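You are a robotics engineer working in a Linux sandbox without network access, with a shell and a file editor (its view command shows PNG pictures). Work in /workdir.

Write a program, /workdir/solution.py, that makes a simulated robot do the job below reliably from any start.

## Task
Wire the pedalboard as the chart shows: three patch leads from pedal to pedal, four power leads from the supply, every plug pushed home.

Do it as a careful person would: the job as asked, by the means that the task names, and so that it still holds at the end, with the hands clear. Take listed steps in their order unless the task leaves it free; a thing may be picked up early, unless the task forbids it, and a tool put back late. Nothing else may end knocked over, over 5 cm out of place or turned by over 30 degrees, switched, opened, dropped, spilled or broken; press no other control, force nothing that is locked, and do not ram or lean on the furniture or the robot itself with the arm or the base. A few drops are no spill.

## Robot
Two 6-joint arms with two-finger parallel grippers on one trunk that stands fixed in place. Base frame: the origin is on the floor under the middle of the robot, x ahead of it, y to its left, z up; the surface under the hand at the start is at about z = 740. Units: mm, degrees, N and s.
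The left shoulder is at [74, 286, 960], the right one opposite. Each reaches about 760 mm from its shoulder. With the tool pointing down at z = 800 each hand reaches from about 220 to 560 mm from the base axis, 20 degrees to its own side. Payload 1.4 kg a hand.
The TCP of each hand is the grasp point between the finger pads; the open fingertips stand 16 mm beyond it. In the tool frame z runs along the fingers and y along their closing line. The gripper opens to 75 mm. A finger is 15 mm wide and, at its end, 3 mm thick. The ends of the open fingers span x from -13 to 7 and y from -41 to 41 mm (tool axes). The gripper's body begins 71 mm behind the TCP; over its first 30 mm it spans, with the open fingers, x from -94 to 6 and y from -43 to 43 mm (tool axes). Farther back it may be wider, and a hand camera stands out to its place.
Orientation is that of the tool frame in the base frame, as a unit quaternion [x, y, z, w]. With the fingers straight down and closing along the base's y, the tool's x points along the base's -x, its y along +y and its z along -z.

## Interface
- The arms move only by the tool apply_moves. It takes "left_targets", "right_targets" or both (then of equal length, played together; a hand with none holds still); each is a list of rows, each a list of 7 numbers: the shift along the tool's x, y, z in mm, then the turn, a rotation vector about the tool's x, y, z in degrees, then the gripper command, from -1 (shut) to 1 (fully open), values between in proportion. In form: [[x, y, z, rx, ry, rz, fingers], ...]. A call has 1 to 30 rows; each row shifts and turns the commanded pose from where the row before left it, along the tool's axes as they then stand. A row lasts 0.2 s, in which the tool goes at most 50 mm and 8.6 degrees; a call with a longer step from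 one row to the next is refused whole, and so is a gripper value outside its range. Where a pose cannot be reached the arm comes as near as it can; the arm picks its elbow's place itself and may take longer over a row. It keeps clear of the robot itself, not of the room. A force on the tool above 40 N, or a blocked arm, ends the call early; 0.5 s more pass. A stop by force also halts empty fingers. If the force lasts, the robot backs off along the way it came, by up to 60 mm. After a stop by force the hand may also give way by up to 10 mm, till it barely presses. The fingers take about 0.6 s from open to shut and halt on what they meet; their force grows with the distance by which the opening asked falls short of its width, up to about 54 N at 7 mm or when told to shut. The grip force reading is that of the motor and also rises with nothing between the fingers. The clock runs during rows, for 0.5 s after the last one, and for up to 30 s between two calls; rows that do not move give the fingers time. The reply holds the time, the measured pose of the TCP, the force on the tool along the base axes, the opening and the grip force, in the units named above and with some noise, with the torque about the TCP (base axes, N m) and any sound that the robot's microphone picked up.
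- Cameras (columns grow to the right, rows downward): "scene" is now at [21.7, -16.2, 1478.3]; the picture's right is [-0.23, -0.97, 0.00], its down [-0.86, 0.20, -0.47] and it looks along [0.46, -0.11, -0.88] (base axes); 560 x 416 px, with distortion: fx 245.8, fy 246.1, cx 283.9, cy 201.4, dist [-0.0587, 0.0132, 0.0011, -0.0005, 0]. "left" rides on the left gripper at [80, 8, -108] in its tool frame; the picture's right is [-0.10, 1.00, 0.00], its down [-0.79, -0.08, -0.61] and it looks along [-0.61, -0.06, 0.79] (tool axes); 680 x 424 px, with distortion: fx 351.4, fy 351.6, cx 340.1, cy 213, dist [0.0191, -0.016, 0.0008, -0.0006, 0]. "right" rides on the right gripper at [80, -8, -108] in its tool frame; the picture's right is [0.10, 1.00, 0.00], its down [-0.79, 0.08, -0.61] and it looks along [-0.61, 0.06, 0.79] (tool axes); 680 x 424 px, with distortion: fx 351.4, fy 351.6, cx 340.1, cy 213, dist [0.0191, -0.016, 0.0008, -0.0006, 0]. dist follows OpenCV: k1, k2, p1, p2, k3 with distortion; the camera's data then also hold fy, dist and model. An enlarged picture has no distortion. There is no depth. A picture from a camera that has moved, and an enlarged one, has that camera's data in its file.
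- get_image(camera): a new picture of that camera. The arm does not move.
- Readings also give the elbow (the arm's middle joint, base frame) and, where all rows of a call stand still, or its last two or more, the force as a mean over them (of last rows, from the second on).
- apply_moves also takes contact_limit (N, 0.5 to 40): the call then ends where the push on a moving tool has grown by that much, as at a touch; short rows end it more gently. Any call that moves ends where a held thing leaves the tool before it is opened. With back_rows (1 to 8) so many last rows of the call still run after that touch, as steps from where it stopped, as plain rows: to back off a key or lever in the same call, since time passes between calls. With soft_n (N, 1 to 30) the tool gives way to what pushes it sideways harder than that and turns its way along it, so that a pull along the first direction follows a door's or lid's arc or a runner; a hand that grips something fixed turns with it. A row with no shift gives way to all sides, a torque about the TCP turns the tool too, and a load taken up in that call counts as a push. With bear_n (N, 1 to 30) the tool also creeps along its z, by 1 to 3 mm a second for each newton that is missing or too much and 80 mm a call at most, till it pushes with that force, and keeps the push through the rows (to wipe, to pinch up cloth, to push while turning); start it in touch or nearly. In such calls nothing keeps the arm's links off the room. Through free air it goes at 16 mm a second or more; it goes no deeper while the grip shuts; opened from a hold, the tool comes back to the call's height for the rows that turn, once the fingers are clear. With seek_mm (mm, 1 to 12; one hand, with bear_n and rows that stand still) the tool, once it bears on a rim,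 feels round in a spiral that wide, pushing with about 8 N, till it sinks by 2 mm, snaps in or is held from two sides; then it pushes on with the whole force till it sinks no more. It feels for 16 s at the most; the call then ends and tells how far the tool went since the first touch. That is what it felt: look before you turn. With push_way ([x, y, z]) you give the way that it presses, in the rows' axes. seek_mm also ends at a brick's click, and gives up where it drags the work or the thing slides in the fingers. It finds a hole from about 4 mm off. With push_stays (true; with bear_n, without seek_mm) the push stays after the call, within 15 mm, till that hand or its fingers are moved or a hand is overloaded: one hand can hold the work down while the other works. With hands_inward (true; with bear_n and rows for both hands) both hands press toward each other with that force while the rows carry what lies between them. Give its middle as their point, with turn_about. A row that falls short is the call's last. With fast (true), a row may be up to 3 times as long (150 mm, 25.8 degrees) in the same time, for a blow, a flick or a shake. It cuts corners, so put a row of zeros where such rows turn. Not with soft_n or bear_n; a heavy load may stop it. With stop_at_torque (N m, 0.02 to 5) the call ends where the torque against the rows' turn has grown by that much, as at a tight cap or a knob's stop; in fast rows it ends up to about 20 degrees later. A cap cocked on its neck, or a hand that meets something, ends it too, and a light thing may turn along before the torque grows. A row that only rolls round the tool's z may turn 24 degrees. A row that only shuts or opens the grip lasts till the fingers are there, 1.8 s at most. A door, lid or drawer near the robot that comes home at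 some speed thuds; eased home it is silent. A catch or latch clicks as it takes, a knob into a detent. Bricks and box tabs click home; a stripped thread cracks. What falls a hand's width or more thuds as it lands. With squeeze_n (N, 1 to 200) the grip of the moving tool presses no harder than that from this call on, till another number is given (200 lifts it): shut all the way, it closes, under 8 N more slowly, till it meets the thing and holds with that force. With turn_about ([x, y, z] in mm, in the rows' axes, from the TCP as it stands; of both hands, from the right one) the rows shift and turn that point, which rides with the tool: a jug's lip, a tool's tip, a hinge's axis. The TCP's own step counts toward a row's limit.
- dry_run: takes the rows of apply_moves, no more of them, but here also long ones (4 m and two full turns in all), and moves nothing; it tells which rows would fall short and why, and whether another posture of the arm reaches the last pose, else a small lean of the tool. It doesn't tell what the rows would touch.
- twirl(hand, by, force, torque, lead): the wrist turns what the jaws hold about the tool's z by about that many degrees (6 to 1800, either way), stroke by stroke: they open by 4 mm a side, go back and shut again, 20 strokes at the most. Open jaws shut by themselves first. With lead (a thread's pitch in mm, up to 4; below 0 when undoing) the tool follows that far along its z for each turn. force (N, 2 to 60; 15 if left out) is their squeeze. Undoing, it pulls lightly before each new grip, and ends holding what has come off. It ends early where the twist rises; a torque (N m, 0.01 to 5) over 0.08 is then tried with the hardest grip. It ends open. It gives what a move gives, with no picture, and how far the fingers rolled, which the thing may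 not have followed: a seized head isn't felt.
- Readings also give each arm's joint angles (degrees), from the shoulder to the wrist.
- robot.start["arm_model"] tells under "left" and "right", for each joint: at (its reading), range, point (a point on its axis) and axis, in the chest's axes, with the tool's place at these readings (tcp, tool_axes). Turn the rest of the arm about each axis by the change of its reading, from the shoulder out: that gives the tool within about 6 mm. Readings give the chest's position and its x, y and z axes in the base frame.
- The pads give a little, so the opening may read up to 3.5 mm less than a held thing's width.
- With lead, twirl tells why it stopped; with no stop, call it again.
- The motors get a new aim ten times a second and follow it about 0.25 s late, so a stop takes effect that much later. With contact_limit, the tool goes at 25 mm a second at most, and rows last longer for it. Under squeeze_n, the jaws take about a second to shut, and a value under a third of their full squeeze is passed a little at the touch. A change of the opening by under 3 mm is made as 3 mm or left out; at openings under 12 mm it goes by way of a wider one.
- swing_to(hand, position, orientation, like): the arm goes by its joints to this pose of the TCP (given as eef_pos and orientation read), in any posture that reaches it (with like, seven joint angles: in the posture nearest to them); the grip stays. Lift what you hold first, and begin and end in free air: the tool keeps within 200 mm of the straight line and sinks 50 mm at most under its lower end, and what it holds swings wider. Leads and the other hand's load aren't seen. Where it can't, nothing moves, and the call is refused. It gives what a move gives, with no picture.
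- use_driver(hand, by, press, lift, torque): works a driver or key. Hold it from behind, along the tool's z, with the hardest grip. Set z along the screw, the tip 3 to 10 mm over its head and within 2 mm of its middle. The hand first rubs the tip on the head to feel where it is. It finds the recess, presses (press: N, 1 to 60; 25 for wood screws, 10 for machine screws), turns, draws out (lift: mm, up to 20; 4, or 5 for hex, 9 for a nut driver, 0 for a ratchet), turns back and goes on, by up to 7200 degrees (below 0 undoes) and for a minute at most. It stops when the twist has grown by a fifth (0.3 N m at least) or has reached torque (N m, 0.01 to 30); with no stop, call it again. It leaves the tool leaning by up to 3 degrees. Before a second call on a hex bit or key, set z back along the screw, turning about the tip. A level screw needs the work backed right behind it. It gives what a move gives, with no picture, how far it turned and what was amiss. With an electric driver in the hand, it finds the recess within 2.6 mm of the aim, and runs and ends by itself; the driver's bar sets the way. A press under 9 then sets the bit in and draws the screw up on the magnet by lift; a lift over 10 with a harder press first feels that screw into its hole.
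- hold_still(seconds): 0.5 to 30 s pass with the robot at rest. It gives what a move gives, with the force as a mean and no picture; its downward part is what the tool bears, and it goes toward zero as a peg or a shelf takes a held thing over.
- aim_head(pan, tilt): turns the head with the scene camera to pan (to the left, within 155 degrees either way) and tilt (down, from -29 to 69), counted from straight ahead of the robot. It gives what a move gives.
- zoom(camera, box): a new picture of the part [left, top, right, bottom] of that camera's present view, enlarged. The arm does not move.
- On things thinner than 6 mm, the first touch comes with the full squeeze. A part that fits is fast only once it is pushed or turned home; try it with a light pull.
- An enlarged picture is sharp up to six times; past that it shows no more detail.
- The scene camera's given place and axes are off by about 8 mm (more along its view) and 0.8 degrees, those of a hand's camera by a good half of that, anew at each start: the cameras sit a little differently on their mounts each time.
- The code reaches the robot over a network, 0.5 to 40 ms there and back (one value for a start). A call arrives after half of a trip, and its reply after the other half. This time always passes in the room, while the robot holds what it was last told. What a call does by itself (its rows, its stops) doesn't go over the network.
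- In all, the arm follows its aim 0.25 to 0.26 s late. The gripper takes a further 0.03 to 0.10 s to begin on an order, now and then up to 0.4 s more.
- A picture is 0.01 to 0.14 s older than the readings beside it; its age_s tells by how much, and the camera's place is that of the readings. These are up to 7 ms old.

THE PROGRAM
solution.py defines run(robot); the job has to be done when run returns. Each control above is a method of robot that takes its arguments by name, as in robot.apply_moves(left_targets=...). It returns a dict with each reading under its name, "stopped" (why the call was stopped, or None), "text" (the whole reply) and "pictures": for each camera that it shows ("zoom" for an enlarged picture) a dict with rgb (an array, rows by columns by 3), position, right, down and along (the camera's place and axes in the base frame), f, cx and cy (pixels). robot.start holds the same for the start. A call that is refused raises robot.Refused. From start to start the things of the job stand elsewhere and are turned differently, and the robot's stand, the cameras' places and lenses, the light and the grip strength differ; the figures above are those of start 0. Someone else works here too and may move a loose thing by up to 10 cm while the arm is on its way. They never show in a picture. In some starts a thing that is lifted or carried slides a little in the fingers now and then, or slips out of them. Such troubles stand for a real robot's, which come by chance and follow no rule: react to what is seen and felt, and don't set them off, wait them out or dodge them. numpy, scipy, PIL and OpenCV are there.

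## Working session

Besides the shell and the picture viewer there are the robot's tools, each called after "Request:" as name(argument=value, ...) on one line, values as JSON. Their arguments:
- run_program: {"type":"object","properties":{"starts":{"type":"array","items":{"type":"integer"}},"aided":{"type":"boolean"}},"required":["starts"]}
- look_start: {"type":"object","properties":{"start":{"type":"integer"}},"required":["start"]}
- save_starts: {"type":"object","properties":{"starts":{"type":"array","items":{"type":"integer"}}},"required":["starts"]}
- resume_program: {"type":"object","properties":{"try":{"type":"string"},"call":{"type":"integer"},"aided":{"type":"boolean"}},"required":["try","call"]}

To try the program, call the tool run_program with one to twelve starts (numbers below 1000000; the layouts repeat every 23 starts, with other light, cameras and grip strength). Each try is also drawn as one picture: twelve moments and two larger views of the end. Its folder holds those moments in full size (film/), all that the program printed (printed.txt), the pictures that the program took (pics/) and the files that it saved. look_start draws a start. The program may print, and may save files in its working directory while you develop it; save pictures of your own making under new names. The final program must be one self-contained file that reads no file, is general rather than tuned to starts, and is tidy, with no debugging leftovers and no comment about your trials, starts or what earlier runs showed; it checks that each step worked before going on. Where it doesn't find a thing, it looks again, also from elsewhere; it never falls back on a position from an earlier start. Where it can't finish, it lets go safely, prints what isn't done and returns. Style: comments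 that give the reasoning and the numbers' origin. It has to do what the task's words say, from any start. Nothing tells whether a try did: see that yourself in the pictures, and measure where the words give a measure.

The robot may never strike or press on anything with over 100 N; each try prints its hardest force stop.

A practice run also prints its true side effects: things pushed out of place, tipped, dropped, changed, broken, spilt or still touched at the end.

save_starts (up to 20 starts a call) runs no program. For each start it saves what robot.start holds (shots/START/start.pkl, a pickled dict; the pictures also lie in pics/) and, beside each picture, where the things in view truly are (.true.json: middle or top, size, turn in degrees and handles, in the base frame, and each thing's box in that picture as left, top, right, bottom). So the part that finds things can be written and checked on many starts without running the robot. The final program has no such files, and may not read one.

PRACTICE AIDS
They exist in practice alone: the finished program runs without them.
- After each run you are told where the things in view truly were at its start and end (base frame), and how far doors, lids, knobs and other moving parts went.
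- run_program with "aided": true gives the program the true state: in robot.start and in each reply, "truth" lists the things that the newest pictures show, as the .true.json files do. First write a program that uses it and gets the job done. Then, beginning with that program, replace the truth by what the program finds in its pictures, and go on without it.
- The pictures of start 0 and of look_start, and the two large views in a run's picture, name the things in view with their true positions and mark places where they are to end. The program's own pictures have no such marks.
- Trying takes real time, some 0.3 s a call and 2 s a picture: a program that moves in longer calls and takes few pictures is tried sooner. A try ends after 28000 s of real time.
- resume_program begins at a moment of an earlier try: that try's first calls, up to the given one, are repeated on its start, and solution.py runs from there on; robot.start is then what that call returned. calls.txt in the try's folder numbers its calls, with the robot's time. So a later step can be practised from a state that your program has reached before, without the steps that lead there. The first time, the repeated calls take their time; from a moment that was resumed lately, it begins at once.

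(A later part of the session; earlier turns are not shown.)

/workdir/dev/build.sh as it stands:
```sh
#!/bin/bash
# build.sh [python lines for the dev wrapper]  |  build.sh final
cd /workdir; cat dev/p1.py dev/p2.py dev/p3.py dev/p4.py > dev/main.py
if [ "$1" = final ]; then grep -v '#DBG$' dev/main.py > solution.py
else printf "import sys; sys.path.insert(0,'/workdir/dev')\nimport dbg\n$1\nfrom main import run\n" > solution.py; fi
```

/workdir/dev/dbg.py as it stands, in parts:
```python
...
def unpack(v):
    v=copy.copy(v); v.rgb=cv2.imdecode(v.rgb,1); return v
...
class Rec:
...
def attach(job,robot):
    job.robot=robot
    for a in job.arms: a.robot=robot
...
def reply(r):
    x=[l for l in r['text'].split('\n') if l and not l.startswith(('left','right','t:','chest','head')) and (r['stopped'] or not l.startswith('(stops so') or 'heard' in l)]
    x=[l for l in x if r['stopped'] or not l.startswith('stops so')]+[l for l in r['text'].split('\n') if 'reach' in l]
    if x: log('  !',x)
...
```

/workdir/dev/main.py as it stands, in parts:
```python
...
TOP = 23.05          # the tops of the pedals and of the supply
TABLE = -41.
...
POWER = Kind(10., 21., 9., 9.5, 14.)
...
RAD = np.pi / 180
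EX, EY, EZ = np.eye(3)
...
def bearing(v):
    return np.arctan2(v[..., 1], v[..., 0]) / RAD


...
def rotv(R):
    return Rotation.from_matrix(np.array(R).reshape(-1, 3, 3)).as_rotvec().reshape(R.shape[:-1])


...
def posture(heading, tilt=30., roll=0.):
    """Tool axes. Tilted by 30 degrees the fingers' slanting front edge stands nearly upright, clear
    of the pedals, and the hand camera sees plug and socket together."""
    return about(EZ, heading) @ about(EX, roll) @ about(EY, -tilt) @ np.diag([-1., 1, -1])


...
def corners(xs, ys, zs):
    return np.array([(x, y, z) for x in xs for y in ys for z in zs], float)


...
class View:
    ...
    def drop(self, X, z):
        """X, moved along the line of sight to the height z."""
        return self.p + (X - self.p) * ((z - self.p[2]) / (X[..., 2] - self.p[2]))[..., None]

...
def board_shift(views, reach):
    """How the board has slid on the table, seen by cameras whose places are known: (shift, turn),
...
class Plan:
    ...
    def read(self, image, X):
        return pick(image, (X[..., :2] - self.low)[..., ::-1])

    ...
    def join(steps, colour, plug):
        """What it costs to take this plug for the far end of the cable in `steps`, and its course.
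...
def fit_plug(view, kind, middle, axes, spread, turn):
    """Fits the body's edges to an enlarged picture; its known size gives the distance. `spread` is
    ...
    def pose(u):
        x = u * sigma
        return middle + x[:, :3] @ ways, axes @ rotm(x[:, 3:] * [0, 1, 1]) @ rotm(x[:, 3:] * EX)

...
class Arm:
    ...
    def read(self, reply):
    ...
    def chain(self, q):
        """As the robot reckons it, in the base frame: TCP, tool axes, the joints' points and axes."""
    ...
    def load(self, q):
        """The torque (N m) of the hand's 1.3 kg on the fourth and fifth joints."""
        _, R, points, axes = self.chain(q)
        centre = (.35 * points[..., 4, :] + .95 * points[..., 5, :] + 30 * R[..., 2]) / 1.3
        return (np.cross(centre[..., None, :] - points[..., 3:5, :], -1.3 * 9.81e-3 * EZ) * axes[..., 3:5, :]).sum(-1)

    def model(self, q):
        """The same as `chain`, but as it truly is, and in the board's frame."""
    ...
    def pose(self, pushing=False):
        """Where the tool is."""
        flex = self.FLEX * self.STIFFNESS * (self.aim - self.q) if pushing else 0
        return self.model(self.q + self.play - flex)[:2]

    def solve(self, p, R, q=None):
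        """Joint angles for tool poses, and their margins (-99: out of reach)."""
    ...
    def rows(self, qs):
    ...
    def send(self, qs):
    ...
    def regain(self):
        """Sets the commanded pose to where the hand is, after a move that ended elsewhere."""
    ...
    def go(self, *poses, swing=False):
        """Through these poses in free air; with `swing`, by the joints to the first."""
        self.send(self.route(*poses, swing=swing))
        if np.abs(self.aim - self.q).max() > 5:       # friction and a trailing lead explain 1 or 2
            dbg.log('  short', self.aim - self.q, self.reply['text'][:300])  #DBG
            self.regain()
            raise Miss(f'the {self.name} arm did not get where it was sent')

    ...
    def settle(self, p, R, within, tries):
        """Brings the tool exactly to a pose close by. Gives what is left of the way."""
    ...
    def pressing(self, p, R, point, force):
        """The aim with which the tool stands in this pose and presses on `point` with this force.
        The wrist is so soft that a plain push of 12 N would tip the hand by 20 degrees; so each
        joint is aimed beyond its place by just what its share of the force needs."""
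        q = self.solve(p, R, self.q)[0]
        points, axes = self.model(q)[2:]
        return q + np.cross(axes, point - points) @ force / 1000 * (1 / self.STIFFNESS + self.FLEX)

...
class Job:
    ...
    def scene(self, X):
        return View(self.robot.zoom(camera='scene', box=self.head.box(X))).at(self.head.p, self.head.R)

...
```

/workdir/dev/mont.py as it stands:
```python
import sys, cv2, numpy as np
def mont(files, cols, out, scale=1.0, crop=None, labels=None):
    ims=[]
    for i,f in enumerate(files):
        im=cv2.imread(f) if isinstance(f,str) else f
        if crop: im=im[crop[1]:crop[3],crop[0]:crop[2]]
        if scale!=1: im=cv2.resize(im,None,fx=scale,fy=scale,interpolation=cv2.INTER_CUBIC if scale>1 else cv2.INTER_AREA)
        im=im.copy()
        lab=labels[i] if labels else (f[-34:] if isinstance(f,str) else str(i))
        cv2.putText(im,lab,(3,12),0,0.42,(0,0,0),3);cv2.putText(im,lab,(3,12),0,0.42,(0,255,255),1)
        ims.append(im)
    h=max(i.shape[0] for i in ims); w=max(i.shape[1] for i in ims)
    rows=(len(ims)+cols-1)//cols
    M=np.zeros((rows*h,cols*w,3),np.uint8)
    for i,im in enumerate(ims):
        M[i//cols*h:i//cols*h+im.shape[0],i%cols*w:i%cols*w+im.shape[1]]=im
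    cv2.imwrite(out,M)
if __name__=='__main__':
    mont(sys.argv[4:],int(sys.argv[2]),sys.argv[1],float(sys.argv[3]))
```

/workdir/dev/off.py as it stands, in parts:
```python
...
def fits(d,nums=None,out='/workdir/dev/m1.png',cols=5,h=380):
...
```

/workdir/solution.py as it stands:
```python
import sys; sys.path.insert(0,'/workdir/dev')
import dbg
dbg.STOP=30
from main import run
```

View /workdir/dev/m1.png

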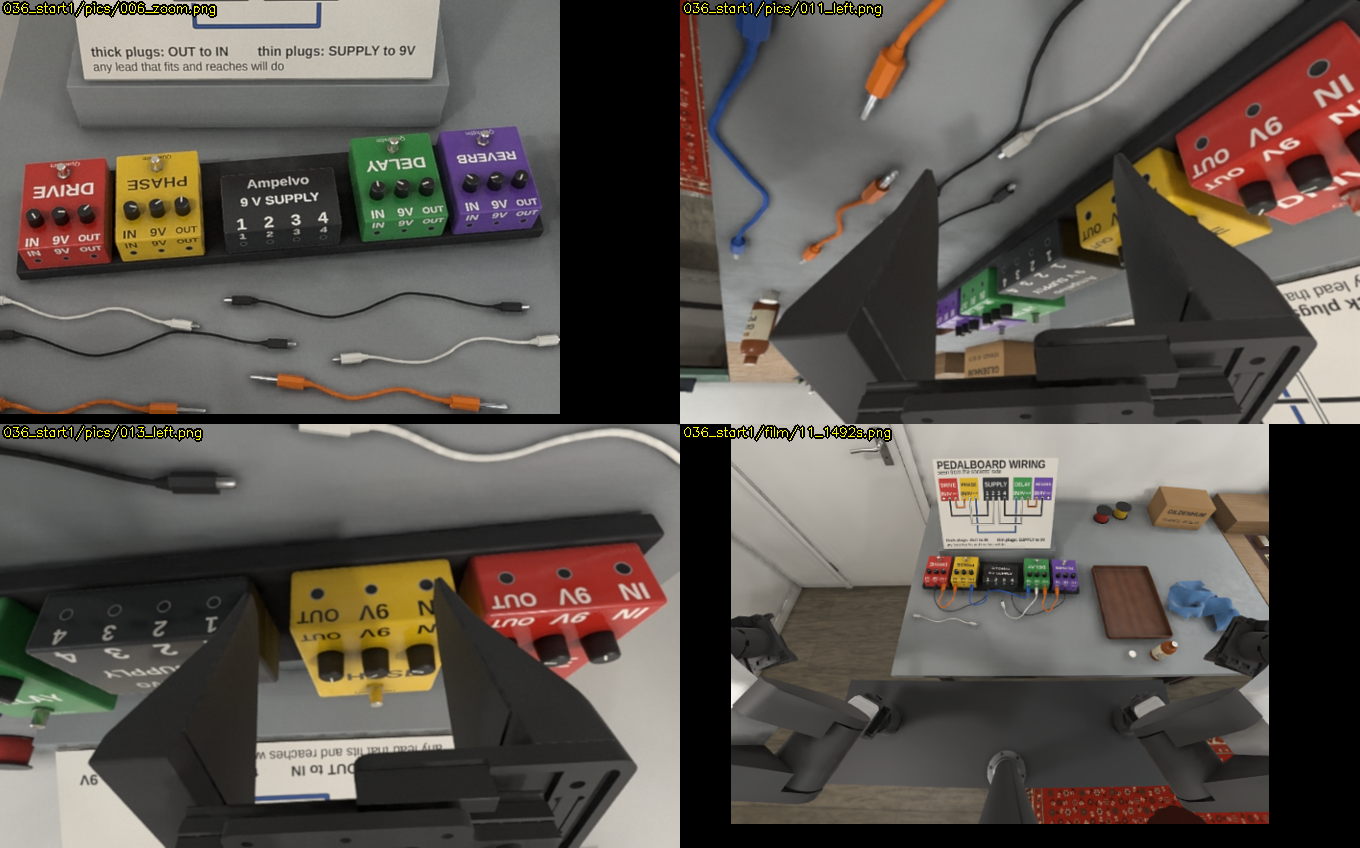

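```bash
cd /workdir/dev; cat > x5.py <<'E'
import numpy as np, pickle, dbg, cv2
from main import *
def short(r): return ' | '.join(l for l in r['text'].split('\n') if l and not l.startswith(('left','right','t:','chest','head')))[:400]
def run(robot):
    dbg.ON=True; dbg.F=open('log.txt','w')
    job,dbg.CALLS[0]=pickle.load(open('/workdir/runs/036_start0/ck027.pkl','rb')); dbg.attach(job,dbg.Rec(robot))
    arm=job.arms[0]; n=[0]
    def snap(point):
        v=job.scene(point+corners((-60,60),(-80,80),(0,60))); n[0]+=1; cv2.imwrite('s%d.png'%n[0],v.rgb[...,::-1])
    for mode in ('built','own'):
        point=np.array([25,-20.,TOP])
        R = posture(bearing(point - arm.model(arm.q)[2][0]), np.arange(10., 60, 5))
        p = point - R @ [5, 0, 16]
        q, margin = arm.solve(p + 60 * EZ, R)
        i = np.argmax((margin > 8) & (q[:, 2] > 35)); print('tilt',10+5*i,'q',arm.solve(p[i],R[i])[0], 'elbows',arm.solve(p,R)[0][:,2])
        p,R=p[i],R[i]
        arm.width = 0
        arm.go((p + 60 * EZ, R), (p + 8 * EZ, R), swing=True)
        arm.settle(p,R,1,2); print('touch',arm.pose()[0]-p,arm.reply['left_force']); snap(point)
        if mode=='built':
            r=job.robot.apply_moves(left_targets=[[0,0,0,0,0,0,-1]]*20,bear_n=20,push_stays=True,push_way=list(map(float,np.array([-.2,0,-1])@R)))
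            arm.read(r); print('built',arm.pose()[0]-p,rotv(arm.pose()[1]@R.T)/RAD,r['left_force'],short(r)); snap(point)
            r=job.robot.hold_still(seconds=2); arm.read(r); print('still',arm.pose()[0]-p,r['left_force'],short(r))
            o=job.arms[1]; o.send([o.aim+1,o.aim]); r=o.reply; arm.read(r); print('other',arm.pose()[0]-p,r['left_force'],short(r))
            r=job.robot.apply_moves(left_targets=[[*map(float,np.array([0,0,15.])@R),0,0,0,-1]]*4); arm.read(r); print('up',arm.pose()[0]-p,rotv(arm.pose()[1]@R.T)/RAD,r['left_force'],short(r))
            arm.regain()
        else:
            for F in (6,12,18,24):
                f=np.array([-.25,0,-1])
                qs=[arm.pressing(p,R,point,k*f) for k in [F/2]+[F]*6+[F/2,2]]
                print(F,'aim off',arm.chain(qs[1])[0]-arm.reading[0],qs[1]-arm.q,'margin',arm.margin(qs[1]),'rows',len(arm.rows(qs)[0]))
                try: arm.send(qs)
                except Miss as e: print('MISS',e)
                print('   ',arm.pose(True)[0]-p,rotv(arm.pose(True)[1]@R.T)/RAD,arm.reply['left_force'],short(arm.reply)); snap(point)
            for F in (4,6,8,12):
                try: arm.send([arm.pressing(p,R,point,F*f)])
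                except Miss as e: print('MISS',e)
                print('  last',F,arm.commanded[0]-arm.reading[0],arm.pose(True)[0]-p,arm.reply['left_force'],short(arm.reply))
    print(board_shift([job.scene(corners((-310, 16), ys, (TABLE, TOP))) for ys in ((-420, 12), (-12, 420))],8))
E
./build.sh; echo "import sys; sys.path.insert(0,'/workdir/dev')
from x5 import run" > ../solution.py
```

```text
(no output)
```

Request:
resume_program(try="036_start0", call=27)

```text
start 0: the program ran to its end; ended at 89 s after 29 calls; force stops 0; side effects: pb board is still touched; picture: runs/037_start0/film.png
truly, at the start (base frame, mm): orange patch lead middle [298.0, 83.0, 743.0]; orange patch plug middle [319.0, 184.0, 746.0], turned -54.0 degrees; orange patch plug middle [281.0, -19.0, 747.0], turned 136.0 degrees; orange patch lead middle [313.0, -253.0, 743.0]; orange patch plug middle [321.0, -151.0, 746.0], turned -164.0 degrees; orange patch plug middle [305.0, -356.0, 746.0], turned -164.0 degrees; blue patch lead middle [276.0, 11.0, 743.0]; blue patch plug middle [274.0, 193.0, 746.0], turned 168.0 degrees; blue patch plug middle [278.0, -166.0, 746.0], turned -165.0 degrees; black power lead middle [356.0, 87.0, 742.0]; black power plug middle [372.0, 238.0, 745.0], turned -176.0 degrees; black power plug middle [340.0, -64.0, 745.0], turned -176.0 degrees; white power lead middle [441.0, -301.0, 742.0]; white power plug middle [442.0, -192.0, 745.0], turned -167.0 degrees; white power plug middle [440.0, -410.0, 745.0], turned -169.0 degrees; white power lead middle [459.0, 19.0, 742.0]
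truly, at the end (base frame, mm): orange patch lead middle [298.0, 83.0, 743.0]; orange patch plug middle [319.0, 184.0, 746.0], turned -54.0 degrees; orange patch plug middle [281.0, -19.0, 747.0], turned 136.0 degrees; orange patch lead middle [313.0, -253.0, 743.0]; orange patch plug middle [321.0, -151.0, 746.0], turned -164.0 degrees; orange patch plug middle [305.0, -356.0, 746.0], turned -164.0 degrees; blue patch lead middle [276.0, 11.0, 743.0]; blue patch plug middle [274.0, 193.0, 746.0], turned 168.0 degrees; blue patch plug middle [278.0, -166.0, 746.0], turned -165.0 degrees; black power lead middle [356.0, 87.0, 742.0]; black power plug middle [372.0, 238.0, 745.0], turned -176.0 degrees; black power plug middle [340.0, -64.0, 745.0], turned -176.0 degrees; white power lead middle [441.0, -301.0, 742.0]; white power plug middle [442.0, -192.0, 745.0], turned -167.0 degrees; white power plug middle [440.0, -410.0, 745.0], turned -169.0 degrees; white power lead middle [459.0, 19.0, 742.0]
tilt 45 q [41.2 65.2 50.7 21.8 89.3  4.7] elbows [25.  25.  25.  25.  25.  25.  30.8 50.7 62.6 71.6]
touch [ 0.6 -0.4  2.3] [-2.3, 2.8, 1.2]
built [ 15.4 -38.3   4.7] [-11.  -10.8   0. ] [1.6, -0.3, 0.6] stops so far: 1 | stopped in row 20 (left hand): the arm was blocked (hand on something outside); the commanded pose is now the measured one
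still [ 14.6 -37.4   2.9] [-0.5, 0.0, -0.3] stops so far: 1
other [ 14.5 -37.4   2.7] [-0.6, 0.7, 0.5] stops so far: 1
up [  5.4 -28.3  52.9] [-9.8 -9.8 -0.1] [2.2, -1.5, 0.0] stops so far: 1
tilt 45 q [41.2 65.2 50.7 21.8 89.3  4.7] elbows [25.  25.  25.  25.  25.  25.  30.8 50.7 62.6 71.6]
touch [ 0.9 -0.6  2.3] [-1.1, 1.0, 2.2]
6 aim off [-40.   22.5 -55.6] [ 0.6  3.1  1.7  7.1 -1.2  0.2] margin 49.9638413131249 rows 9
    [-0.5 -0.1  2.5] [-0.2 -0.2 -0.1] [4.3, -3.3, 3.2] stops so far: 1
12 aim off [ -79.9   49.4 -100. ] [ 0.9  6.3  3.1 13.6 -2.4  0.6] margin 47.12812500823267 rows 11
    [-1.3 -0.9  2.2] [-0.3  0.2 -0.2] [-5.8, 4.1, 3.3] stops so far: 1
18 aim off [-125.3   78.5 -133.5] [ 1.6  8.8  5.5 19.9 -3.3  0.7] margin 44.28249979168987 rows 15
    [-1.4 -1.1  2.4] [-0.5 -0.  -0.4] [1.5, -1.7, 1.5] stops so far: 1
24 aim off [-171.1  109.8 -157.6] [ 2.1 12.   6.6 27.4 -4.4  1.2] margin 39.39627117447472 rows 17
MISS stopped in row 9 (left hand): the arm was blocked (hand on something outside); the commanded pose is now the measured one
    [ 1.5 -1.2  1.1] [-0.4 -0.7 -0.1] [-5.6, 5.0, 2.4] stops so far: 2 | stopped in row 9 (left hand): the arm was blocked (hand on something outside); the commanded pose is now the measured one
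  last 4 [-22.6  13.3 -38.3] [-1.5  1.7  1.8] [4.9, -2.8, 4.9] stops so far: 2
  last 6 [-35.7  20.4 -54.4] [-2.   1.8  1.1] [6.0, -4.9, 7.0] stops so far: 2
MISS stopped in row 1 (left hand): the arm was blocked (hand on something outside); the commanded pose is now the measured one
  last 8 [0. 0. 0.] [ 1.7 -1.4  5.5] [1.6, -1.1, 1.1] stops so far: 3 | stopped in row 1 (left hand): the arm was blocked (hand on something outside); the commanded pose is now the measured one
MISS stopped in row 3 (left hand): the arm was blocked (hand on something outside); the commanded pose is now the measured one
  last 12 [0. 0. 0.] [0.8 0.3 4. ] [0.8, -0.7, 0.0] stops so far: 4 | stopped in row 3 (left hand): the arm was blocked (hand on something outside); the commanded pose is now the measured one
(array([ 0.1, -0.1,  0. ]), 0.011661516269375857)
```

```bash
cd /workdir/runs/036_start1; awk '/== round 26 /,/END/' log.txt | grep -vE "settle|<d|step -|mark|lead|  or" | cut -c1-130 | head -150
```

```text
== round 26 call 715 t 1149.70 real 1610.28
slid ([-0.0 0.0 0.0] -0.00)
 step 2.04 white [-147.3 -315.8] -81.53 right (0.00 0.00 30.00 0.00) DELAY 9V (0 [-180.7 -130.5 0.0] 116.00)
  near (([0.7 -4.2] 0.11 1.07))
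  hover [-5.4 0.3 3.3] [-5.6 0.2 3.3] z 3.80 [0.2 0.9 -0.2] 2.09
  down [0.2 0.1 0.4] (0.50 0.50 0.40)
  grip 8.70 [0.4 0.1 -0.4]
  hold [2.9 -0.4 -1.8] [0.5 -2.7 0.8] 1.89 at [12.4 -0.4 -13.6] 8.70
  look right 17 [-0.1 -0.1 -0.0] [0.1 0.0 -0.0] res [-0.1 -0.1 -0.0] 1
  target [0.1 0.0 0.1]
  hold [-0.0 -0.3 0.2] [0.9 1.1 -0.1] 1.93 at [12.4 -0.6 -13.4] 8.70
    F 1.50 [-2.6 -0.0 -1.4] [-0.0 1.1 0.4] (-6.50 -1.10 0.50)
    F 4.50 [-2.5 -0.4 -1.3] [0.0 1.1 0.3] (-6.60 -0.60 2.50)
    F 7.50 [-2.1 -0.5 -0.9] [-0.0 1.0 0.4] (-1.30 1.70 0.30)
    F 1.50 [-2.0 -0.8 -3.1] [0.4 0.1 0.1] (2.10 1.10 -0.20)
  pushed DELAY 9V False 7.50 -2.14
  look right 9 [0.2 0.2 -0.5] [0.0 0.1 -0.1] res [0.2 0.2 -0.5] 4
  target [-0.1 0.1 0.7]
  hold [0.6 -0.2 -0.2] [-0.6 1.0 -0.1] 2.22 at [12.9 -0.8 -13.6] 8.70
    F 1.50 [-0.2 -0.9 -0.4] [-0.3 0.4 0.1] (-2.50 -0.30 0.70)
    F 4.50 [1.1 -1.1 -0.5] [-0.3 0.5 -0.0] (-7.70 -1.60 0.60)
    F 7.50 [1.9 -1.2 -0.5] [-0.7 0.7 0.1] (-6.20 -1.80 0.50)
    F 1.50 [1.8 -1.2 -0.7] [-0.6 0.4 -0.1] (-1.30 0.20 0.90)
  pushed DELAY 9V False 7.50 1.95
  hold [0.8 0.4 0.1] [-1.5 -4.3 0.3] 2.18 at [13.7 -0.4 -13.5] 8.70
    F 1.50 [2.7 -0.7 2.4] [-0.3 0.0 0.1] (-5.90 -1.20 1.90)
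    F 4.50 [2.6 -1.1 2.4] [-0.4 0.5 0.2] (-7.50 -0.50 2.30)
    F 7.50 [2.9 -1.4 1.7] [-0.5 0.3 0.3] (-5.30 -0.70 3.10)
    F 1.50 [3.0 -1.4 1.7] [-0.0 -0.3 0.0] (-2.00 -0.50 2.30)
  pushed DELAY 9V False 7.50 2.86
  hold [-0.1 -0.2 -0.2] [-0.9 -0.6 -0.0] 2.27 at [13.7 -0.6 -13.7] 8.70
    F 1.50 [2.4 -0.8 1.8] [-0.2 0.4 0.2] (-3.70 -1.60 2.30)
    F 4.50 [2.2 -1.0 2.3] [-0.4 0.7 0.2] (-7.50 -1.20 1.10)
    F 7.50 [2.4 -1.3 1.6] [-0.6 1.0 0.1] (-9.40 -2.00 3.80)
    F 1.50 [2.5 -1.1 1.0] [-0.3 0.7 0.1] (-0.40 -0.10 3.10)
  pushed DELAY 9V False 7.50 2.38
  look right 16 [0.1 -0.1 -0.4] [-0.0 -0.0 -0.1] res [0.1 -0.0 -0.4] 2
  target [-0.2 0.4 0.3]
  hold [0.0 0.0 -0.5] [-0.4 4.3 -0.1] 2.20 at [13.7 -0.6 -14.2] 8.70
    F 1.50 [1.7 -1.1 1.4] [-1.1 0.4 -0.2] (-1.90 -0.70 0.90)
    F 4.50 [1.9 -2.5 1.6] [-1.1 0.5 -0.4] (-3.10 -0.60 1.10)
    F 7.50 [2.1 -2.7 1.7] [-1.3 0.4 -0.2] (-1.60 0.10 0.90)
    F 1.50 [1.9 -1.5 1.3] [-0.9 0.0 -0.1] (2.20 1.50 2.30)
  pushed DELAY 9V False 7.50 2.06
  hold [0.6 0.3 -0.7] [-0.3 0.4 0.6] 2.24 at [14.3 -0.3 -14.9] 8.70
    F 1.50 [1.4 0.5 -0.1] [-0.1 0.3 0.1] (-4.40 -1.10 1.30)
    F 4.50 [2.4 0.5 -0.0] [-0.5 0.6 0.2] (-7.50 -1.20 0.40)
    F 7.50 [3.6 0.5 0.3] [-0.6 0.7 0.2] (-5.10 1.30 -0.20)
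    F 10.50 [4.0 0.2 -0.2] [-0.7 0.8 0.6] (-6.90 0.50 2.30)
    F 13.50 [4.1 0.3 -0.4] [-0.6 0.9 0.3] (-5.20 -0.90 0.10)
    F 15.93 [4.2 0.3 -0.3] [-0.6 0.8 0.3] (-2.80 1.80 1.10)
  ! (stops so far: 12 stopped in row 7 (left hand): the arm was blocked (hand on something outside); the commanded pose is now the
    F 1.50 [2.5 2.4 -1.0] [-0.1 0.7 0.6] (3.80 0.80 -0.90)
  pushed DELAY 9V False 15.93 4.17
  short [-5.2 -4.5 9.1 -5.6 -6.7 -1.1] t: 1269.2
left_eef_pos: [171.8, 498.5, 1013.4]
left_orientation: [-0.215, 0.942, 0.107, 0.233]
left_force: [1.1, 0.8, 0.8]
left_ft_torque: [0.03, -0.01, 0.02]
left_gripper_width: 0.0
left_gripper_force: 39.4
left_joint angles: [-63.5, -26.6, 0.0, 119.2, 60.2, 77.6, -34.7]
left_elbow: [16.1, 212.0, 1
MISS the right arm did not get where it was sent
== round 27 call 813 t 1271.00 real 1852.74
slid ([-0.0 0.0 0.0] 0.00)
  look right 22 [-0.1 -0.0 -0.2] [0.0 0.0 -0.0] res [-0.1 -0.0 -0.2] 0
  target [0.1 0.0 0.2]
  seat DELAY 9V [-10.2 -0.5 3.3] [-6.3 -0.2 0.0] [-0.3 -0.6 1.1] 2.55
  down [1.7 1.3 1.3] (-0.30 -0.10 1.70)
  grip 9.10 [-1.6 -0.5 -1.8]
    F 1.50 [3.4 0.0 0.1] [-0.2 0.6 0.1] (-4.90 -0.90 0.90)
    F 4.50 [3.2 -0.3 0.1] [-0.3 0.9 0.1] (-7.30 -1.20 0.60)
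    F 7.50 [3.5 -0.4 -0.1] [-0.4 1.0 0.0] (-6.60 -0.90 2.00)
    F 1.50 [3.6 -0.8 0.1] [-0.1 0.5 -0.2] (2.60 2.40 0.90)
  pushed DELAY 9V False 7.50 3.46
== round 28 call 830 t 1293.50 real 1876.87
slid ([-0.0 0.0 0.0] 0.00)
  look right 22 [-0.0 -0.1 -0.1] [0.0 -0.0 -0.0] res [-0.0 -0.1 -0.1] 1
  target [-0.0 0.2 0.1]
  seat DELAY 9V [-10.6 -0.3 3.6] [-6.4 0.1 0.0] [0.1 -0.4 0.4] 2.45
  down [-0.5 -0.1 -0.4] (0.60 -0.10 1.10)
  grip 9.10 [0.0 -0.2 -1.0]
    F 1.50 [3.0 0.2 0.1] [-0.2 0.5 -0.1] (-2.90 -1.20 1.70)
    F 4.50 [3.0 -0.4 -0.1] [-0.4 0.9 -0.1] (-8.50 -1.60 1.40)
    F 7.50 [3.3 -0.6 -0.1] [-0.5 0.7 0.2] (-3.60 1.20 4.60)
    F 1.50 [3.4 -0.7 -0.1] [-0.1 -0.2 0.2] (-0.50 -0.50 0.90)
  pushed DELAY 9V False 7.50 3.35
== round 29 call 846 t 1314.90 real 1900.52
slid ([-0.0 0.0 0.0] 0.00)
  look right 22 [-0.3 0.2 -0.1] [0.0 0.0 -0.0] res [-0.2 0.1 -0.1] 1
  target [0.3 -0.2 0.2]
  seat DELAY 9V [-10.0 -0.5 3.4] [-6.0 -0.3 0.0] [-0.5 -0.8 0.7] 2.56
  down [-0.4 -0.2 -0.9] (-1.40 -1.30 -0.10)
  grip 9.10 [0.4 0.3 1.0]
    F 1.50 [3.5 -0.6 0.6] [-0.4 0.7 0.0] (-5.00 -0.20 -2.10)
    F 4.50 [3.9 -0.9 0.4] [-0.6 0.8 -0.0] (-6.90 -1.20 -0.40)
    F 7.50 [4.5 -1.8 0.4] [-0.9 0.8 -0.2] (-7.00 0.30 2.40)
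    F 10.50 [4.2 -1.5 0.1] [-0.9 0.9 -0.0] (-5.00 -0.50 2.00)
    F 13.50 [4.6 -1.4 0.2] [-1.0 1.0 -0.0] (-2.70 0.50 3.20)
    F 15.93 [5.2 -1.2 0.3] [-0.9 0.7 0.1] (-2.10 1.70 2.80)
  ! (stops so far: 13 stopped in row 7 (left hand): the arm was blocked (hand on something outside); the commanded pose is now the
    F 1.50 [3.2 1.2 -0.4] [-0.2 0.1 0.3] (5.10 1.00 0.70)
  pushed DELAY 9V False 15.93 5.15
  short [-0.6 -1.2 0.4 -5.1 0.7 0.1] t: 1354.3
left_eef_pos: [172.3, 495.2, 1013.7]
left_orientation: [-0.213, 0.943, 0.109, 0.233]
left_force: [0.7, -0.6, 0.5]
left_ft_torque: [-0.01, 0.02, 0.03]
left_gripper_width: 0.0
left_gripper_force: 39.4
left_joint angles: [-62.8, -27.4, 0.0, 119.6, 60.4, 77.9, -34.4]
left_elbow: [13.9, 209.8, 
MISS the right arm did not get where it was sent
== round 30 call 873 t 1360.80 real 1976.23
slid ([0.0 0.0 0.0] 0.01)
 step 0.15 white [-199.6 -61.3] 130.22 right (0.00 0.00 30.00 0.00) supply 3 
  near (([-4.7 6.1] -1.31 1.17))
  hover [-2.0 -0.9 3.2] [-5.7 -0.5 3.2] z 3.69 [-16.5 0.1 0.0] 1.94
  down [0.5 -1.4 2.3] (0.70 0.40 -0.90)
  grip 9.50 [-0.4 2.0 -2.2]
  hold [1.7 -0.9 -2.0] [-1.9 -5.2 0.9] 1.41 at [12.1 -0.9 -11.9] 9.50
  look right 17 [0.2 -0.3 -0.1] [0.0 0.0 -0.0] res [0.1 -0.3 -0.1] 1
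  target [-0.1 0.4 0.1]
  hold [0.3 0.1 0.1] [0.8 -0.0 0.8] 1.62 at [12.3 -0.8 -11.8] 9.50
    F 1.50 [-1.7 -0.7 0.4] [-0.7 0.9 0.1] (-6.00 -1.90 0.90)
    F 4.50 [-1.5 -1.2 0.9] [-0.8 1.1 0.0] (-4.60 2.40 1.20)
    F 7.50 [-1.5 -1.1 -0.2] [-0.5 0.9 0.3] (-7.50 -1.70 1.00)
    F 1.50 [-1.8 -1.5 -5.2] [-0.3 0.7 0.2] (1.80 1.00 0.70)
  pushed supply 3 False 7.50 -1.46
  look right 12 [-0.3 -0.1 -0.6] [-0.0 0.1 0.0] res [-0.3 -0.1 -0.5] 5
  target [0.4 0.0 0.8]
  hold [0.2 0.2 -0.3] [1.2 0.1 -0.2] 1.70 at [12.5 -0.6 -12.1] 9.50
    F 1.50 [-0.5 -0.3 1.9] [-0.4 0.4 0.1] (-5.30 -1.70 1.20)
    F 4.50 [1.2 -0.9 1.4] [-0.6 0.4 0.2] (-11.90 -4.70 2.00)
    F 7.50 [2.0 -0.9 1.5] [-0.8 0.4 0.3] (-8.00 -2.90 2.20)
    F 1.50 [2.4 -1.4 1.4] [-0.2 -0.5 -0.1] (-3.20 -1.80 1.40)
  pushed supply 3 False 7.50 1.95
  hold [-0.4 -0.1 0.9] [2.0 0.3 -0.3] 1.74 at [12.1 -0.8 -11.2] 9.50
    F 1.50 [1.2 -0.3 3.4] [-0.3 0.4 0.2] (-5.50 -2.80 2.30)
    F 4.50 [1.4 -0.8 4.0] [-0.4 0.8 0.1] (0.00 3.70 3.80)
    F 7.50 [1.5 -0.8 3.6] [-0.3 0.8 0.1] (-5.60 -1.50 3.20)
    F 1.50 [1.3 -0.3 3.2] [0.2 0.4 -0.1] (1.80 0.10 3.40)
  pushed supply 3 False 7.50 1.49
  hold [0.5 0.2 -0.0] [0.3 -2.9 0.4] 1.70 at [12.5 -0.5 -11.2] 9.50
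    F 1.50 [1.7 0.8 1.8] [-0.0 0.3 0.0] (1.00 2.60 0.80)
    F 4.50 [1.6 -0.1 1.5] [-0.3 0.7 0.1] (-5.50 -1.40 -0.90)
    F 7.50 [2.0 -0.3 1.4] [-0.7 1.0 0.4] (-5.60 -0.60 -0.50)
    F 1.50 [2.1 -0.3 1.7] [-0.2 0.3 0.4] (3.80 3.40 0.90)
  pushed supply 3 False 7.50 2.00
```

```bash
cd /workdir/runs; for s in 0 1; do grep -E "^ step|hover|  hold \[|<d|seat" 036_start$s/log.txt | awk '/^ step/{c=$3; for(i=1;i<=NF;i++) if($i=="left"||$i=="right") a=$i; next} /<d/{d=$1; next} {print c,a,d,$0}' | grep -E "hover" | cut -c1-120; done; cd ../dev; python3 -c "
from off import *
import glob
print([f[-12:-8] for f in sorted(glob.glob('/workdir/runs/036_start1/d*_fit.pkl'))])"
```

```text
orange left <d003>   hover [2.9 2.5 -0.9] [0.5 0.2 -0.9] z -1.87 [-0.2 -1.0 1.0] 1.93
orange left <d008>   hover [5.9 -1.2 2.1] [-0.1 0.6 2.1] z 1.08 [-1.8 8.4 -0.6] 1.85
orange right <d013>   hover [2.2 -1.7 -0.0] [-0.7 0.2 -0.0] z -1.04 [0.2 -0.5 -0.7] 2.15
orange right <d021>   hover [1.0 0.4 3.4] [-4.1 -0.5 3.4] z 2.42 [-8.9 7.1 2.8] 2.07
orange right <d024>   hover [4.7 1.0 2.1] [-0.5 -0.3 2.1] z 1.06 [-13.1 7.8 -0.6] 1.83
blue right <d032>   hover [-0.2 -1.7 0.5] [-0.2 0.9 0.5] z -0.52 [-0.3 0.7 0.1] 1.90
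blue right <d037>   hover [5.1 1.5 2.1] [-5.0 -0.5 2.1] z 1.11 [-14.5 0.5 -0.4] 1.67
black right <d042>   hover [-2.4 -0.5 0.4] [-0.1 -0.4 0.4] z 0.93 [-0.2 -1.1 -0.4] 2.49
black right <d048>   hover [-0.6 0.5 1.8] [10.9 2.3 1.8] z 2.26 [-9.3 -0.1 2.3] 2.55
white right <d053>   hover [-4.6 0.4 2.1] [-3.3 0.2 2.1] z 2.60 [0.2 -0.4 -1.2] 2.44
white right <d058>   hover [-3.7 1.3 3.2] [-3.9 -0.6 3.2] z 3.69 [-16.6 0.7 0.0] 2.24
white right <d063>   hover [-2.9 -1.5 2.1] [-2.8 0.9 2.1] z 2.59 [0.2 0.3 -0.8] 1.65
orange left <d003>   hover [2.2 -0.3 -0.4] [-0.6 0.2 -0.4] z -1.37 [-0.3 -0.3 1.1] 2.02
orange left <d010>   hover [4.8 -2.3 2.3] [-0.1 0.6 2.3] z 1.35 [5.6 8.6 -0.7] 1.99
orange right <d015>   hover [2.9 1.1 0.2] [-1.8 0.4 0.2] z -0.76 [-0.4 -0.2 1.1] 1.98
orange right <d021>   hover [-0.0 -1.4 2.1] [-2.1 0.3 2.1] z 1.13 [2.2 7.1 4.0] 1.90
orange right <d024>   hover [2.9 0.5 3.5] [-2.3 -0.5 3.5] z 2.52 [-10.5 8.6 -0.8] 1.71
blue right <d029>   hover [1.7 -2.4 0.4] [-0.7 0.9 0.4] z -0.61 [0.3 0.1 -0.3] 1.83
blue right <d034>   hover [2.2 0.7 2.1] [-3.4 -0.2 2.1] z 1.12 [-11.5 0.6 0.3] 1.80
black right <d039>   hover [-2.3 0.1 1.1] [-0.1 -0.3 1.1] z 1.60 [-0.1 0.0 0.1] 2.36
black left <d051>   hover [0.6 0.5 1.5] [-2.4 -0.3 1.5] z 2.04 [-9.3 -2.2 1.3] 2.12
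black left <d056>   hover [-1.2 -1.1 1.1] [-0.8 0.5 1.1] z 1.58 [-0.8 -1.3 1.3] 2.38
black right <d068>   hover [-0.4 0.4 0.9] [4.6 0.9 0.9] z 1.43 [13.5 -0.5 6.0] 2.31
white right <d074>   hover [-5.4 0.3 3.3] [-5.6 0.2 3.3] z 3.80 [0.2 0.9 -0.2] 2.09
white right <d087>   hover [-2.0 -0.9 3.2] [-5.7 -0.5 3.2] z 3.69 [-16.5 0.1 0.0] 1.94
['d003', 'd004', 'd005', 'd006', 'd007', 'd010', 'd011', 'd012', 'd015', 'd016', 'd017', 'd018', 'd021', 'd024', 'd025', 'd026', 'd029', 'd030', 'd031', 'd034', 'd035', 'd036', 'd039', 'd040', 'd041', 'd042', 'd043', 'd044', 'd051', 'd052', 'd053', 'd056', 'd057', 'd058', 'd059', 'd060', 'd061', 'd068', 'd069', 'd070', 'd071', 'd074', 'd075', 'd076', 'd077', 'd078', 'd079', 'd080', 'd081', 'd082', 'd083', 'd084', 'd087', 'd088', 'd089', 'd090', 'd091', 'd092', 'd093', 'd094', 'd095', 'd096']
```

```bash
cd /workdir/dev; python3 -c "
from off import *
fits('036_start1',[74,76,79,82,68,70,87,89],cols=4,h=480)"
```

```text
(no output)
```

View /workdir/dev/m1.png

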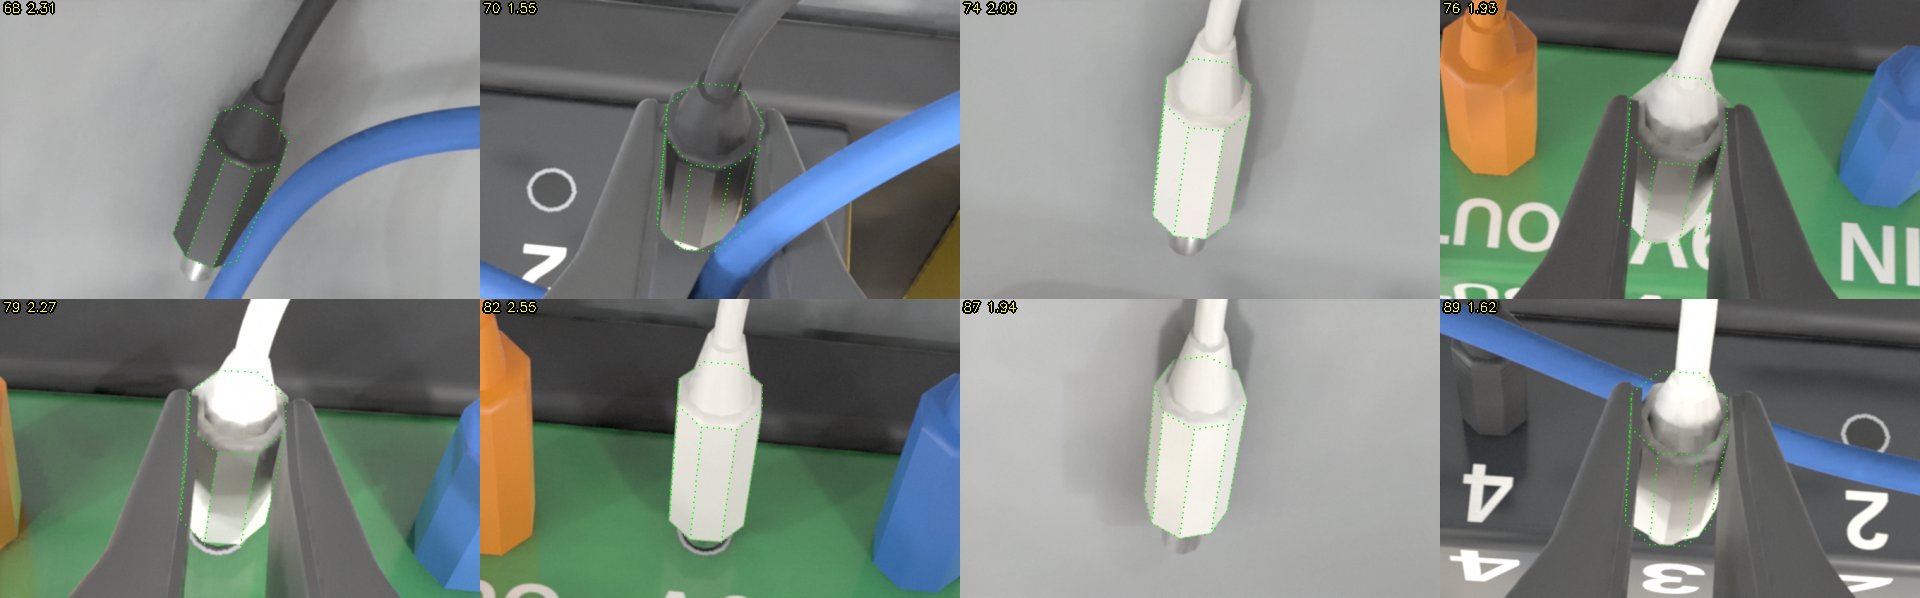

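```bash
cd /workdir/runs; grep -h "seat" 036_start0/log.txt 036_start1/log.txt | cut -c1-120; for s in 0 1; do grep -E "^ step|  hold \[|F 1.50|F 7.50|pushed" 036_start$s/log.txt | awk '/^ step/{c=$3; n=0; next} /hold/{h=$0; n=0; next} /F 1.50/{ if(n==0) f=$3$4" "$5" "$6; n++; next} /F 7.50/{g=$3" "$4" "$5; next} /pushed/{ if(h!="") {split(h,a,"at"); print c, "at",a[2], "| first",f,"| 7.5N",g,"|",$2,$3,$4,$5,$6}; h=""}' ; done
```

```text
  seat REVERB IN [-11.0 -0.1 -0.1] [-11.1 -0.1 0.0] [-0.3 0.7 -0.2] 2.31
  seat REVERB IN [-10.9 -0.4 -0.4] [-11.4 -0.4 0.0] [0.0 0.5 0.1] 2.30
  seat REVERB IN [-10.9 -0.0 -0.3] [-11.2 -0.0 0.0] [0.3 0.7 0.1] 2.31
  seat DELAY OUT [-10.8 0.2 0.3] [-10.5 0.2 0.0] [-3.7 0.9 -0.1] 2.29
  seat DELAY OUT [-10.8 0.1 -0.4] [-11.2 0.1 0.0] [-1.1 0.2 0.1] 2.53
  seat DELAY OUT [-10.7 -0.2 -0.4] [-11.2 -0.2 0.0] [-0.4 0.2 0.1] 2.50
  seat REVERB 9V [-4.4 -0.1 1.5] [-2.7 -0.1 0.0] [-0.1 2.1 0.5] 1.98
  seat DRIVE OUT [-10.4 0.6 0.1] [-10.3 0.6 0.0] [-0.1 0.6 -0.6] 2.38
  seat DRIVE OUT [-4.6 0.6 -0.2] [-4.8 0.6 0.0] [-0.4 0.1 -0.4] 2.50
  seat REVERB IN [-8.4 -0.7 0.3] [-8.1 -0.7 0.0] [-1.7 0.9 -0.1] 2.12
  seat REVERB 9V [-5.7 -0.3 1.3] [-4.1 -0.2 -0.0] [0.5 1.6 -0.1] 1.86
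  seat REVERB 9V [-7.4 0.3 2.2] [-4.8 0.6 0.0] [1.2 0.8 -0.3] 1.95
  seat REVERB 9V [-6.4 -0.3 1.7] [-4.4 -0.2 0.0] [0.8 0.6 -0.3] 1.98
  seat DRIVE 9V [-7.1 0.5 2.4] [-4.4 0.3 0.0] [-1.1 2.9 0.3] 2.34
  seat DRIVE 9V [-6.3 0.8 2.8] [-3.2 0.7 0.0] [-0.4 3.0 0.5] 2.35
  seat DRIVE 9V [-6.1 0.5 2.5] [-3.2 0.3 0.0] [-0.6 3.4 0.4] 2.27
  seat supply 1 [-4.8 -1.2 1.2] [-3.4 -1.2 0.0] [3.9 -1.1 2.6] 1.46
  seat DELAY 9V [-10.2 -0.5 3.3] [-6.3 -0.2 0.0] [-0.3 -0.6 1.1] 2.55
  seat DELAY 9V [-10.6 -0.3 3.6] [-6.4 0.1 0.0] [0.1 -0.4 0.4] 2.45
  seat DELAY 9V [-10.0 -0.5 3.4] [-6.0 -0.3 0.0] [-0.5 -0.8 0.7] 2.56
orange at  [10.0 -0.4 -10.4] 12.10 | first [3.0-1.7 0.4] [0.2 | 7.5N [21.9 0.4 -0.4] | DRIVE OUT True 13.50 31.41
orange at  [11.5 0.0 -9.0] 12.10 | first [6.20.1 -0.2] [-0.2 | 7.5N [20.9 0.1 -0.8] | PHASE IN True 13.50 35.97
orange at  [9.8 -1.0 -10.8] 11.90 | first [4.4-1.1 0.3] [-0.2 | 7.5N [19.3 -1.1 -0.9] | REVERB IN False 13.50 23.03
orange at  [9.5 -0.0 -7.9] 12.20 | first [5.00.7 0.6] [0.1 | 7.5N [16.4 1.1 0.4] | DELAY OUT False 14.83 23.19
blue at  [13.9 0.1 -9.1] 11.90 | first [4.40.4 -0.2] [-0.1 | 7.5N [19.6 0.2 -0.7] | DELAY IN True 17.21 31.71
blue at  [9.6 0.3 -10.6] 12.20 | first [6.70.1 0.8] [0.3 | 7.5N [22.0 -0.4 -0.3] | PHASE OUT True 13.50 31.71
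black at  [14.1 0.3 -12.4] 8.80 | first [4.10.2 1.3] [0.3 | 7.5N [7.4 1.1 1.1] | REVERB 9V False 12.70 8.46
black at  [9.4 0.5 -11.9] 9.20 | first [1.73.5 1.1] [0.7 | 7.5N [3.3 3.3 1.3] | supply 4 True 19.50 21.12
white at  [13.4 0.5 -13.1] 8.80 | first [0.6-0.1 0.6] [0.1 | 7.5N [3.5 -1.5 0.8] | supply 2 True 16.50 8.96
white at  [16.3 0.3 -15.5] 9.40 | first [5.4-0.2 0.9] [-0.1 | 7.5N [6.4 -0.5 0.2] | PHASE 9V True 15.93 13.48
orange at  [7.1 -0.5 -10.9] 11.80 | first [10.20.1 0.5] [0.4 | 7.5N [21.0 1.0 -0.0] | DRIVE OUT False 13.50 22.06
orange at  [10.5 -0.0 -8.7] 12.20 | first [6.81.0 -0.2] [-0.0 | 7.5N [21.5 1.6 -0.3] | PHASE IN True 17.83 34.36
orange at  [11.6 -0.4 -12.1] 11.80 | first [2.90.6 1.8] [0.0 | 7.5N [21.3 -1.9 -0.4] | REVERB IN False 13.50 31.04
orange at  [16.1 -0.5 -10.5] 12.20 | first [6.41.2 0.3] [0.0 | 7.5N [22.0 -0.4 -0.9] | DELAY OUT True 14.83 35.94
blue at  [14.6 -0.1 -11.9] 12.50 | first [4.5-1.5 0.1] [0.1 | 7.5N [21.3 -2.7 -0.5] | DELAY IN True 16.50 35.02
blue at  [8.8 -0.0 -11.1] 12.20 | first [6.40.3 -0.4] [0.1 | 7.5N [20.6 -0.6 -0.7] | PHASE OUT True 16.50 31.21
black at  [13.1 -0.2 -13.8] 9.10 | first [4.00.9 0.1] [0.1 | 7.5N [5.8 0.1 0.4] | REVERB 9V False 12.70 6.69
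black at  [7.0 -0.5 -13.2] 9.50 | first [3.70.8 0.0] [0.2 | 7.5N [6.0 1.8 -0.4] | supply 4 True 19.50 11.40
black at  [10.2 -0.3 -13.5] 9.10 | first [4.21.1 0.7] [0.2 | 7.5N [6.3 1.5 0.4] | DRIVE 9V False 12.70 8.73
black at  [12.3 -0.0 -12.8] 9.50 | first [3.3-1.2 0.2] [0.1 | 7.5N [7.0 -2.0 0.1] | supply 1 False 22.50 57.63
white at  [12.4 -0.6 -13.4] 8.70 | first [-2.6-0.0 -1.4] [-0.0 | 7.5N [-2.1 -0.5 -0.9] | DELAY 9V False 7.50 -2.14
white at  [12.9 -0.8 -13.6] 8.70 | first [-0.2-0.9 -0.4] [-0.3 | 7.5N [1.9 -1.2 -0.5] | DELAY 9V False 7.50 1.95
white at  [13.7 -0.4 -13.5] 8.70 | first [2.7-0.7 2.4] [-0.3 | 7.5N [2.9 -1.4 1.7] | DELAY 9V False 7.50 2.86
white at  [13.7 -0.6 -13.7] 8.70 | first [2.4-0.8 1.8] [-0.2 | 7.5N [2.4 -1.3 1.6] | DELAY 9V False 7.50 2.38
white at  [13.7 -0.6 -14.2] 8.70 | first [1.7-1.1 1.4] [-1.1 | 7.5N [2.1 -2.7 1.7] | DELAY 9V False 7.50 2.06
white at  [14.3 -0.3 -14.9] 8.70 | first [1.40.5 -0.1] [-0.1 | 7.5N [3.6 0.5 0.3] | DELAY 9V False 15.93 4.17
white at  [12.3 -0.8 -11.8] 9.50 | first [-1.7-0.7 0.4] [-0.7 | 7.5N [-1.5 -1.1 -0.2] | supply 3 False 7.50 -1.46
white at  [12.5 -0.6 -12.1] 9.50 | first [-0.5-0.3 1.9] [-0.4 | 7.5N [2.0 -0.9 1.5] | supply 3 False 7.50 1.95
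white at  [12.1 -0.8 -11.2] 9.50 | first [1.2-0.3 3.4] [-0.3 | 7.5N [1.5 -0.8 3.6] | supply 3 False 7.50 1.49
white at  [12.5 -0.5 -11.2] 9.50 | first [1.70.8 1.8] [-0.0 | 7.5N [2.0 -0.3 1.4] | supply 3 False 7.50 2.00
white at  [12.0 -0.5 -11.0] 9.50 | first [0.9-2.0 2.1] [-0.9 | 7.5N [1.4 -2.7 2.2] | supply 3 False 7.50 1.44
white at  [11.9 -0.5 -10.7] 9.50 | first [1.41.1 3.6] [0.2 | 7.5N [1.5 0.6 3.6] | supply 3 False 7.50 1.47
white at  [12.7 -0.8 -11.2] 9.50 | first [1.2-0.9 0.4] [-0.9 | 7.5N [2.4 -2.0 0.5] | supply 3 False 7.50 2.37
white at  [12.6 -0.7 -9.6] 9.10 | first [-5.5-3.6 1.0] [0.0 | 7.5N [-0.8 -1.9 2.1] | supply 3 False 7.50 -0.79
```

```bash
cd /workdir/dev; cat > t14.py <<'E'
from off import *
import re
items=[]
for s in (0,1):
    L=open(f'/workdir/runs/036_start{s}/log.txt').read().split('\n'); c=None
    for i,l in enumerate(L):
        if l.startswith(' step'): c=l.split()[2]
        if l.startswith('  seat') or l.startswith('  hover'):
            n=int(L[i-1].strip()[2:5]); seat=l.startswith('  seat')
            v,kind,m,A,sp,tu,p,R,st=pickle.load(open(f'/workdir/runs/036_start{s}/d{n:03d}_fit.pkl','rb'))
            if kind.width<11: items.append((s,n,c,seat,dbg.unpack(v),p,R))
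for s,n,c,seat,v,p,R in items:
    z=0 if seat else -42+5.1
    p0=v.drop(p,z); res={}
    for w in (10,10.2,10.4,10.6):
        for l in (20.5,21,21.5,22,22.5):
            res[w,l]=fit_plug(v,POWER._replace(width=w,body=l),p0,R,(.4,.3,.01),(2,1,1))[2]
    k=np.array(list(res)); x=np.array(list(res.values())); wt=np.exp((x-x.max())/.03)
    print(s,n,c,'seat' if seat else 'hover','%.2f %.2f  %.2f'%(*np.average(k,0,wt),x.max()),flush=True)
E
time python3 t14.py
```

```text
0 42 black hover 10.22 21.07  2.50
0 45 black seat 10.26 21.48  2.01
0 48 black hover 10.27 21.45  2.53
0 53 white hover 10.40 21.63  2.50
0 58 white hover 10.40 21.76  2.25
0 63 white hover 10.36 21.53  1.64
1 39 black hover 10.25 21.45  2.36
1 42 black seat 10.26 21.76  1.91
1 43 black seat 10.20 22.20  2.01
1 44 black seat 10.20 21.44  2.03
1 51 black hover 10.35 21.38  2.14
1 56 black hover 10.23 21.08  2.36
1 59 black seat 10.23 21.53  2.37
1 60 black seat 10.23 21.66  2.34
1 61 black seat 10.32 21.35  2.32
1 68 black hover 10.23 21.23  2.22
1 71 black seat 10.35 21.80  1.54
1 74 white hover 10.46 21.76  2.09
1 82 white seat 10.40 21.50  2.59
1 83 white seat 10.41 21.50  2.50
1 84 white seat 10.40 21.50  2.58
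1 87 white hover 10.41 21.92  1.95
real	2m18.280s
user	2m12.430s
sys	0m4.717s
```

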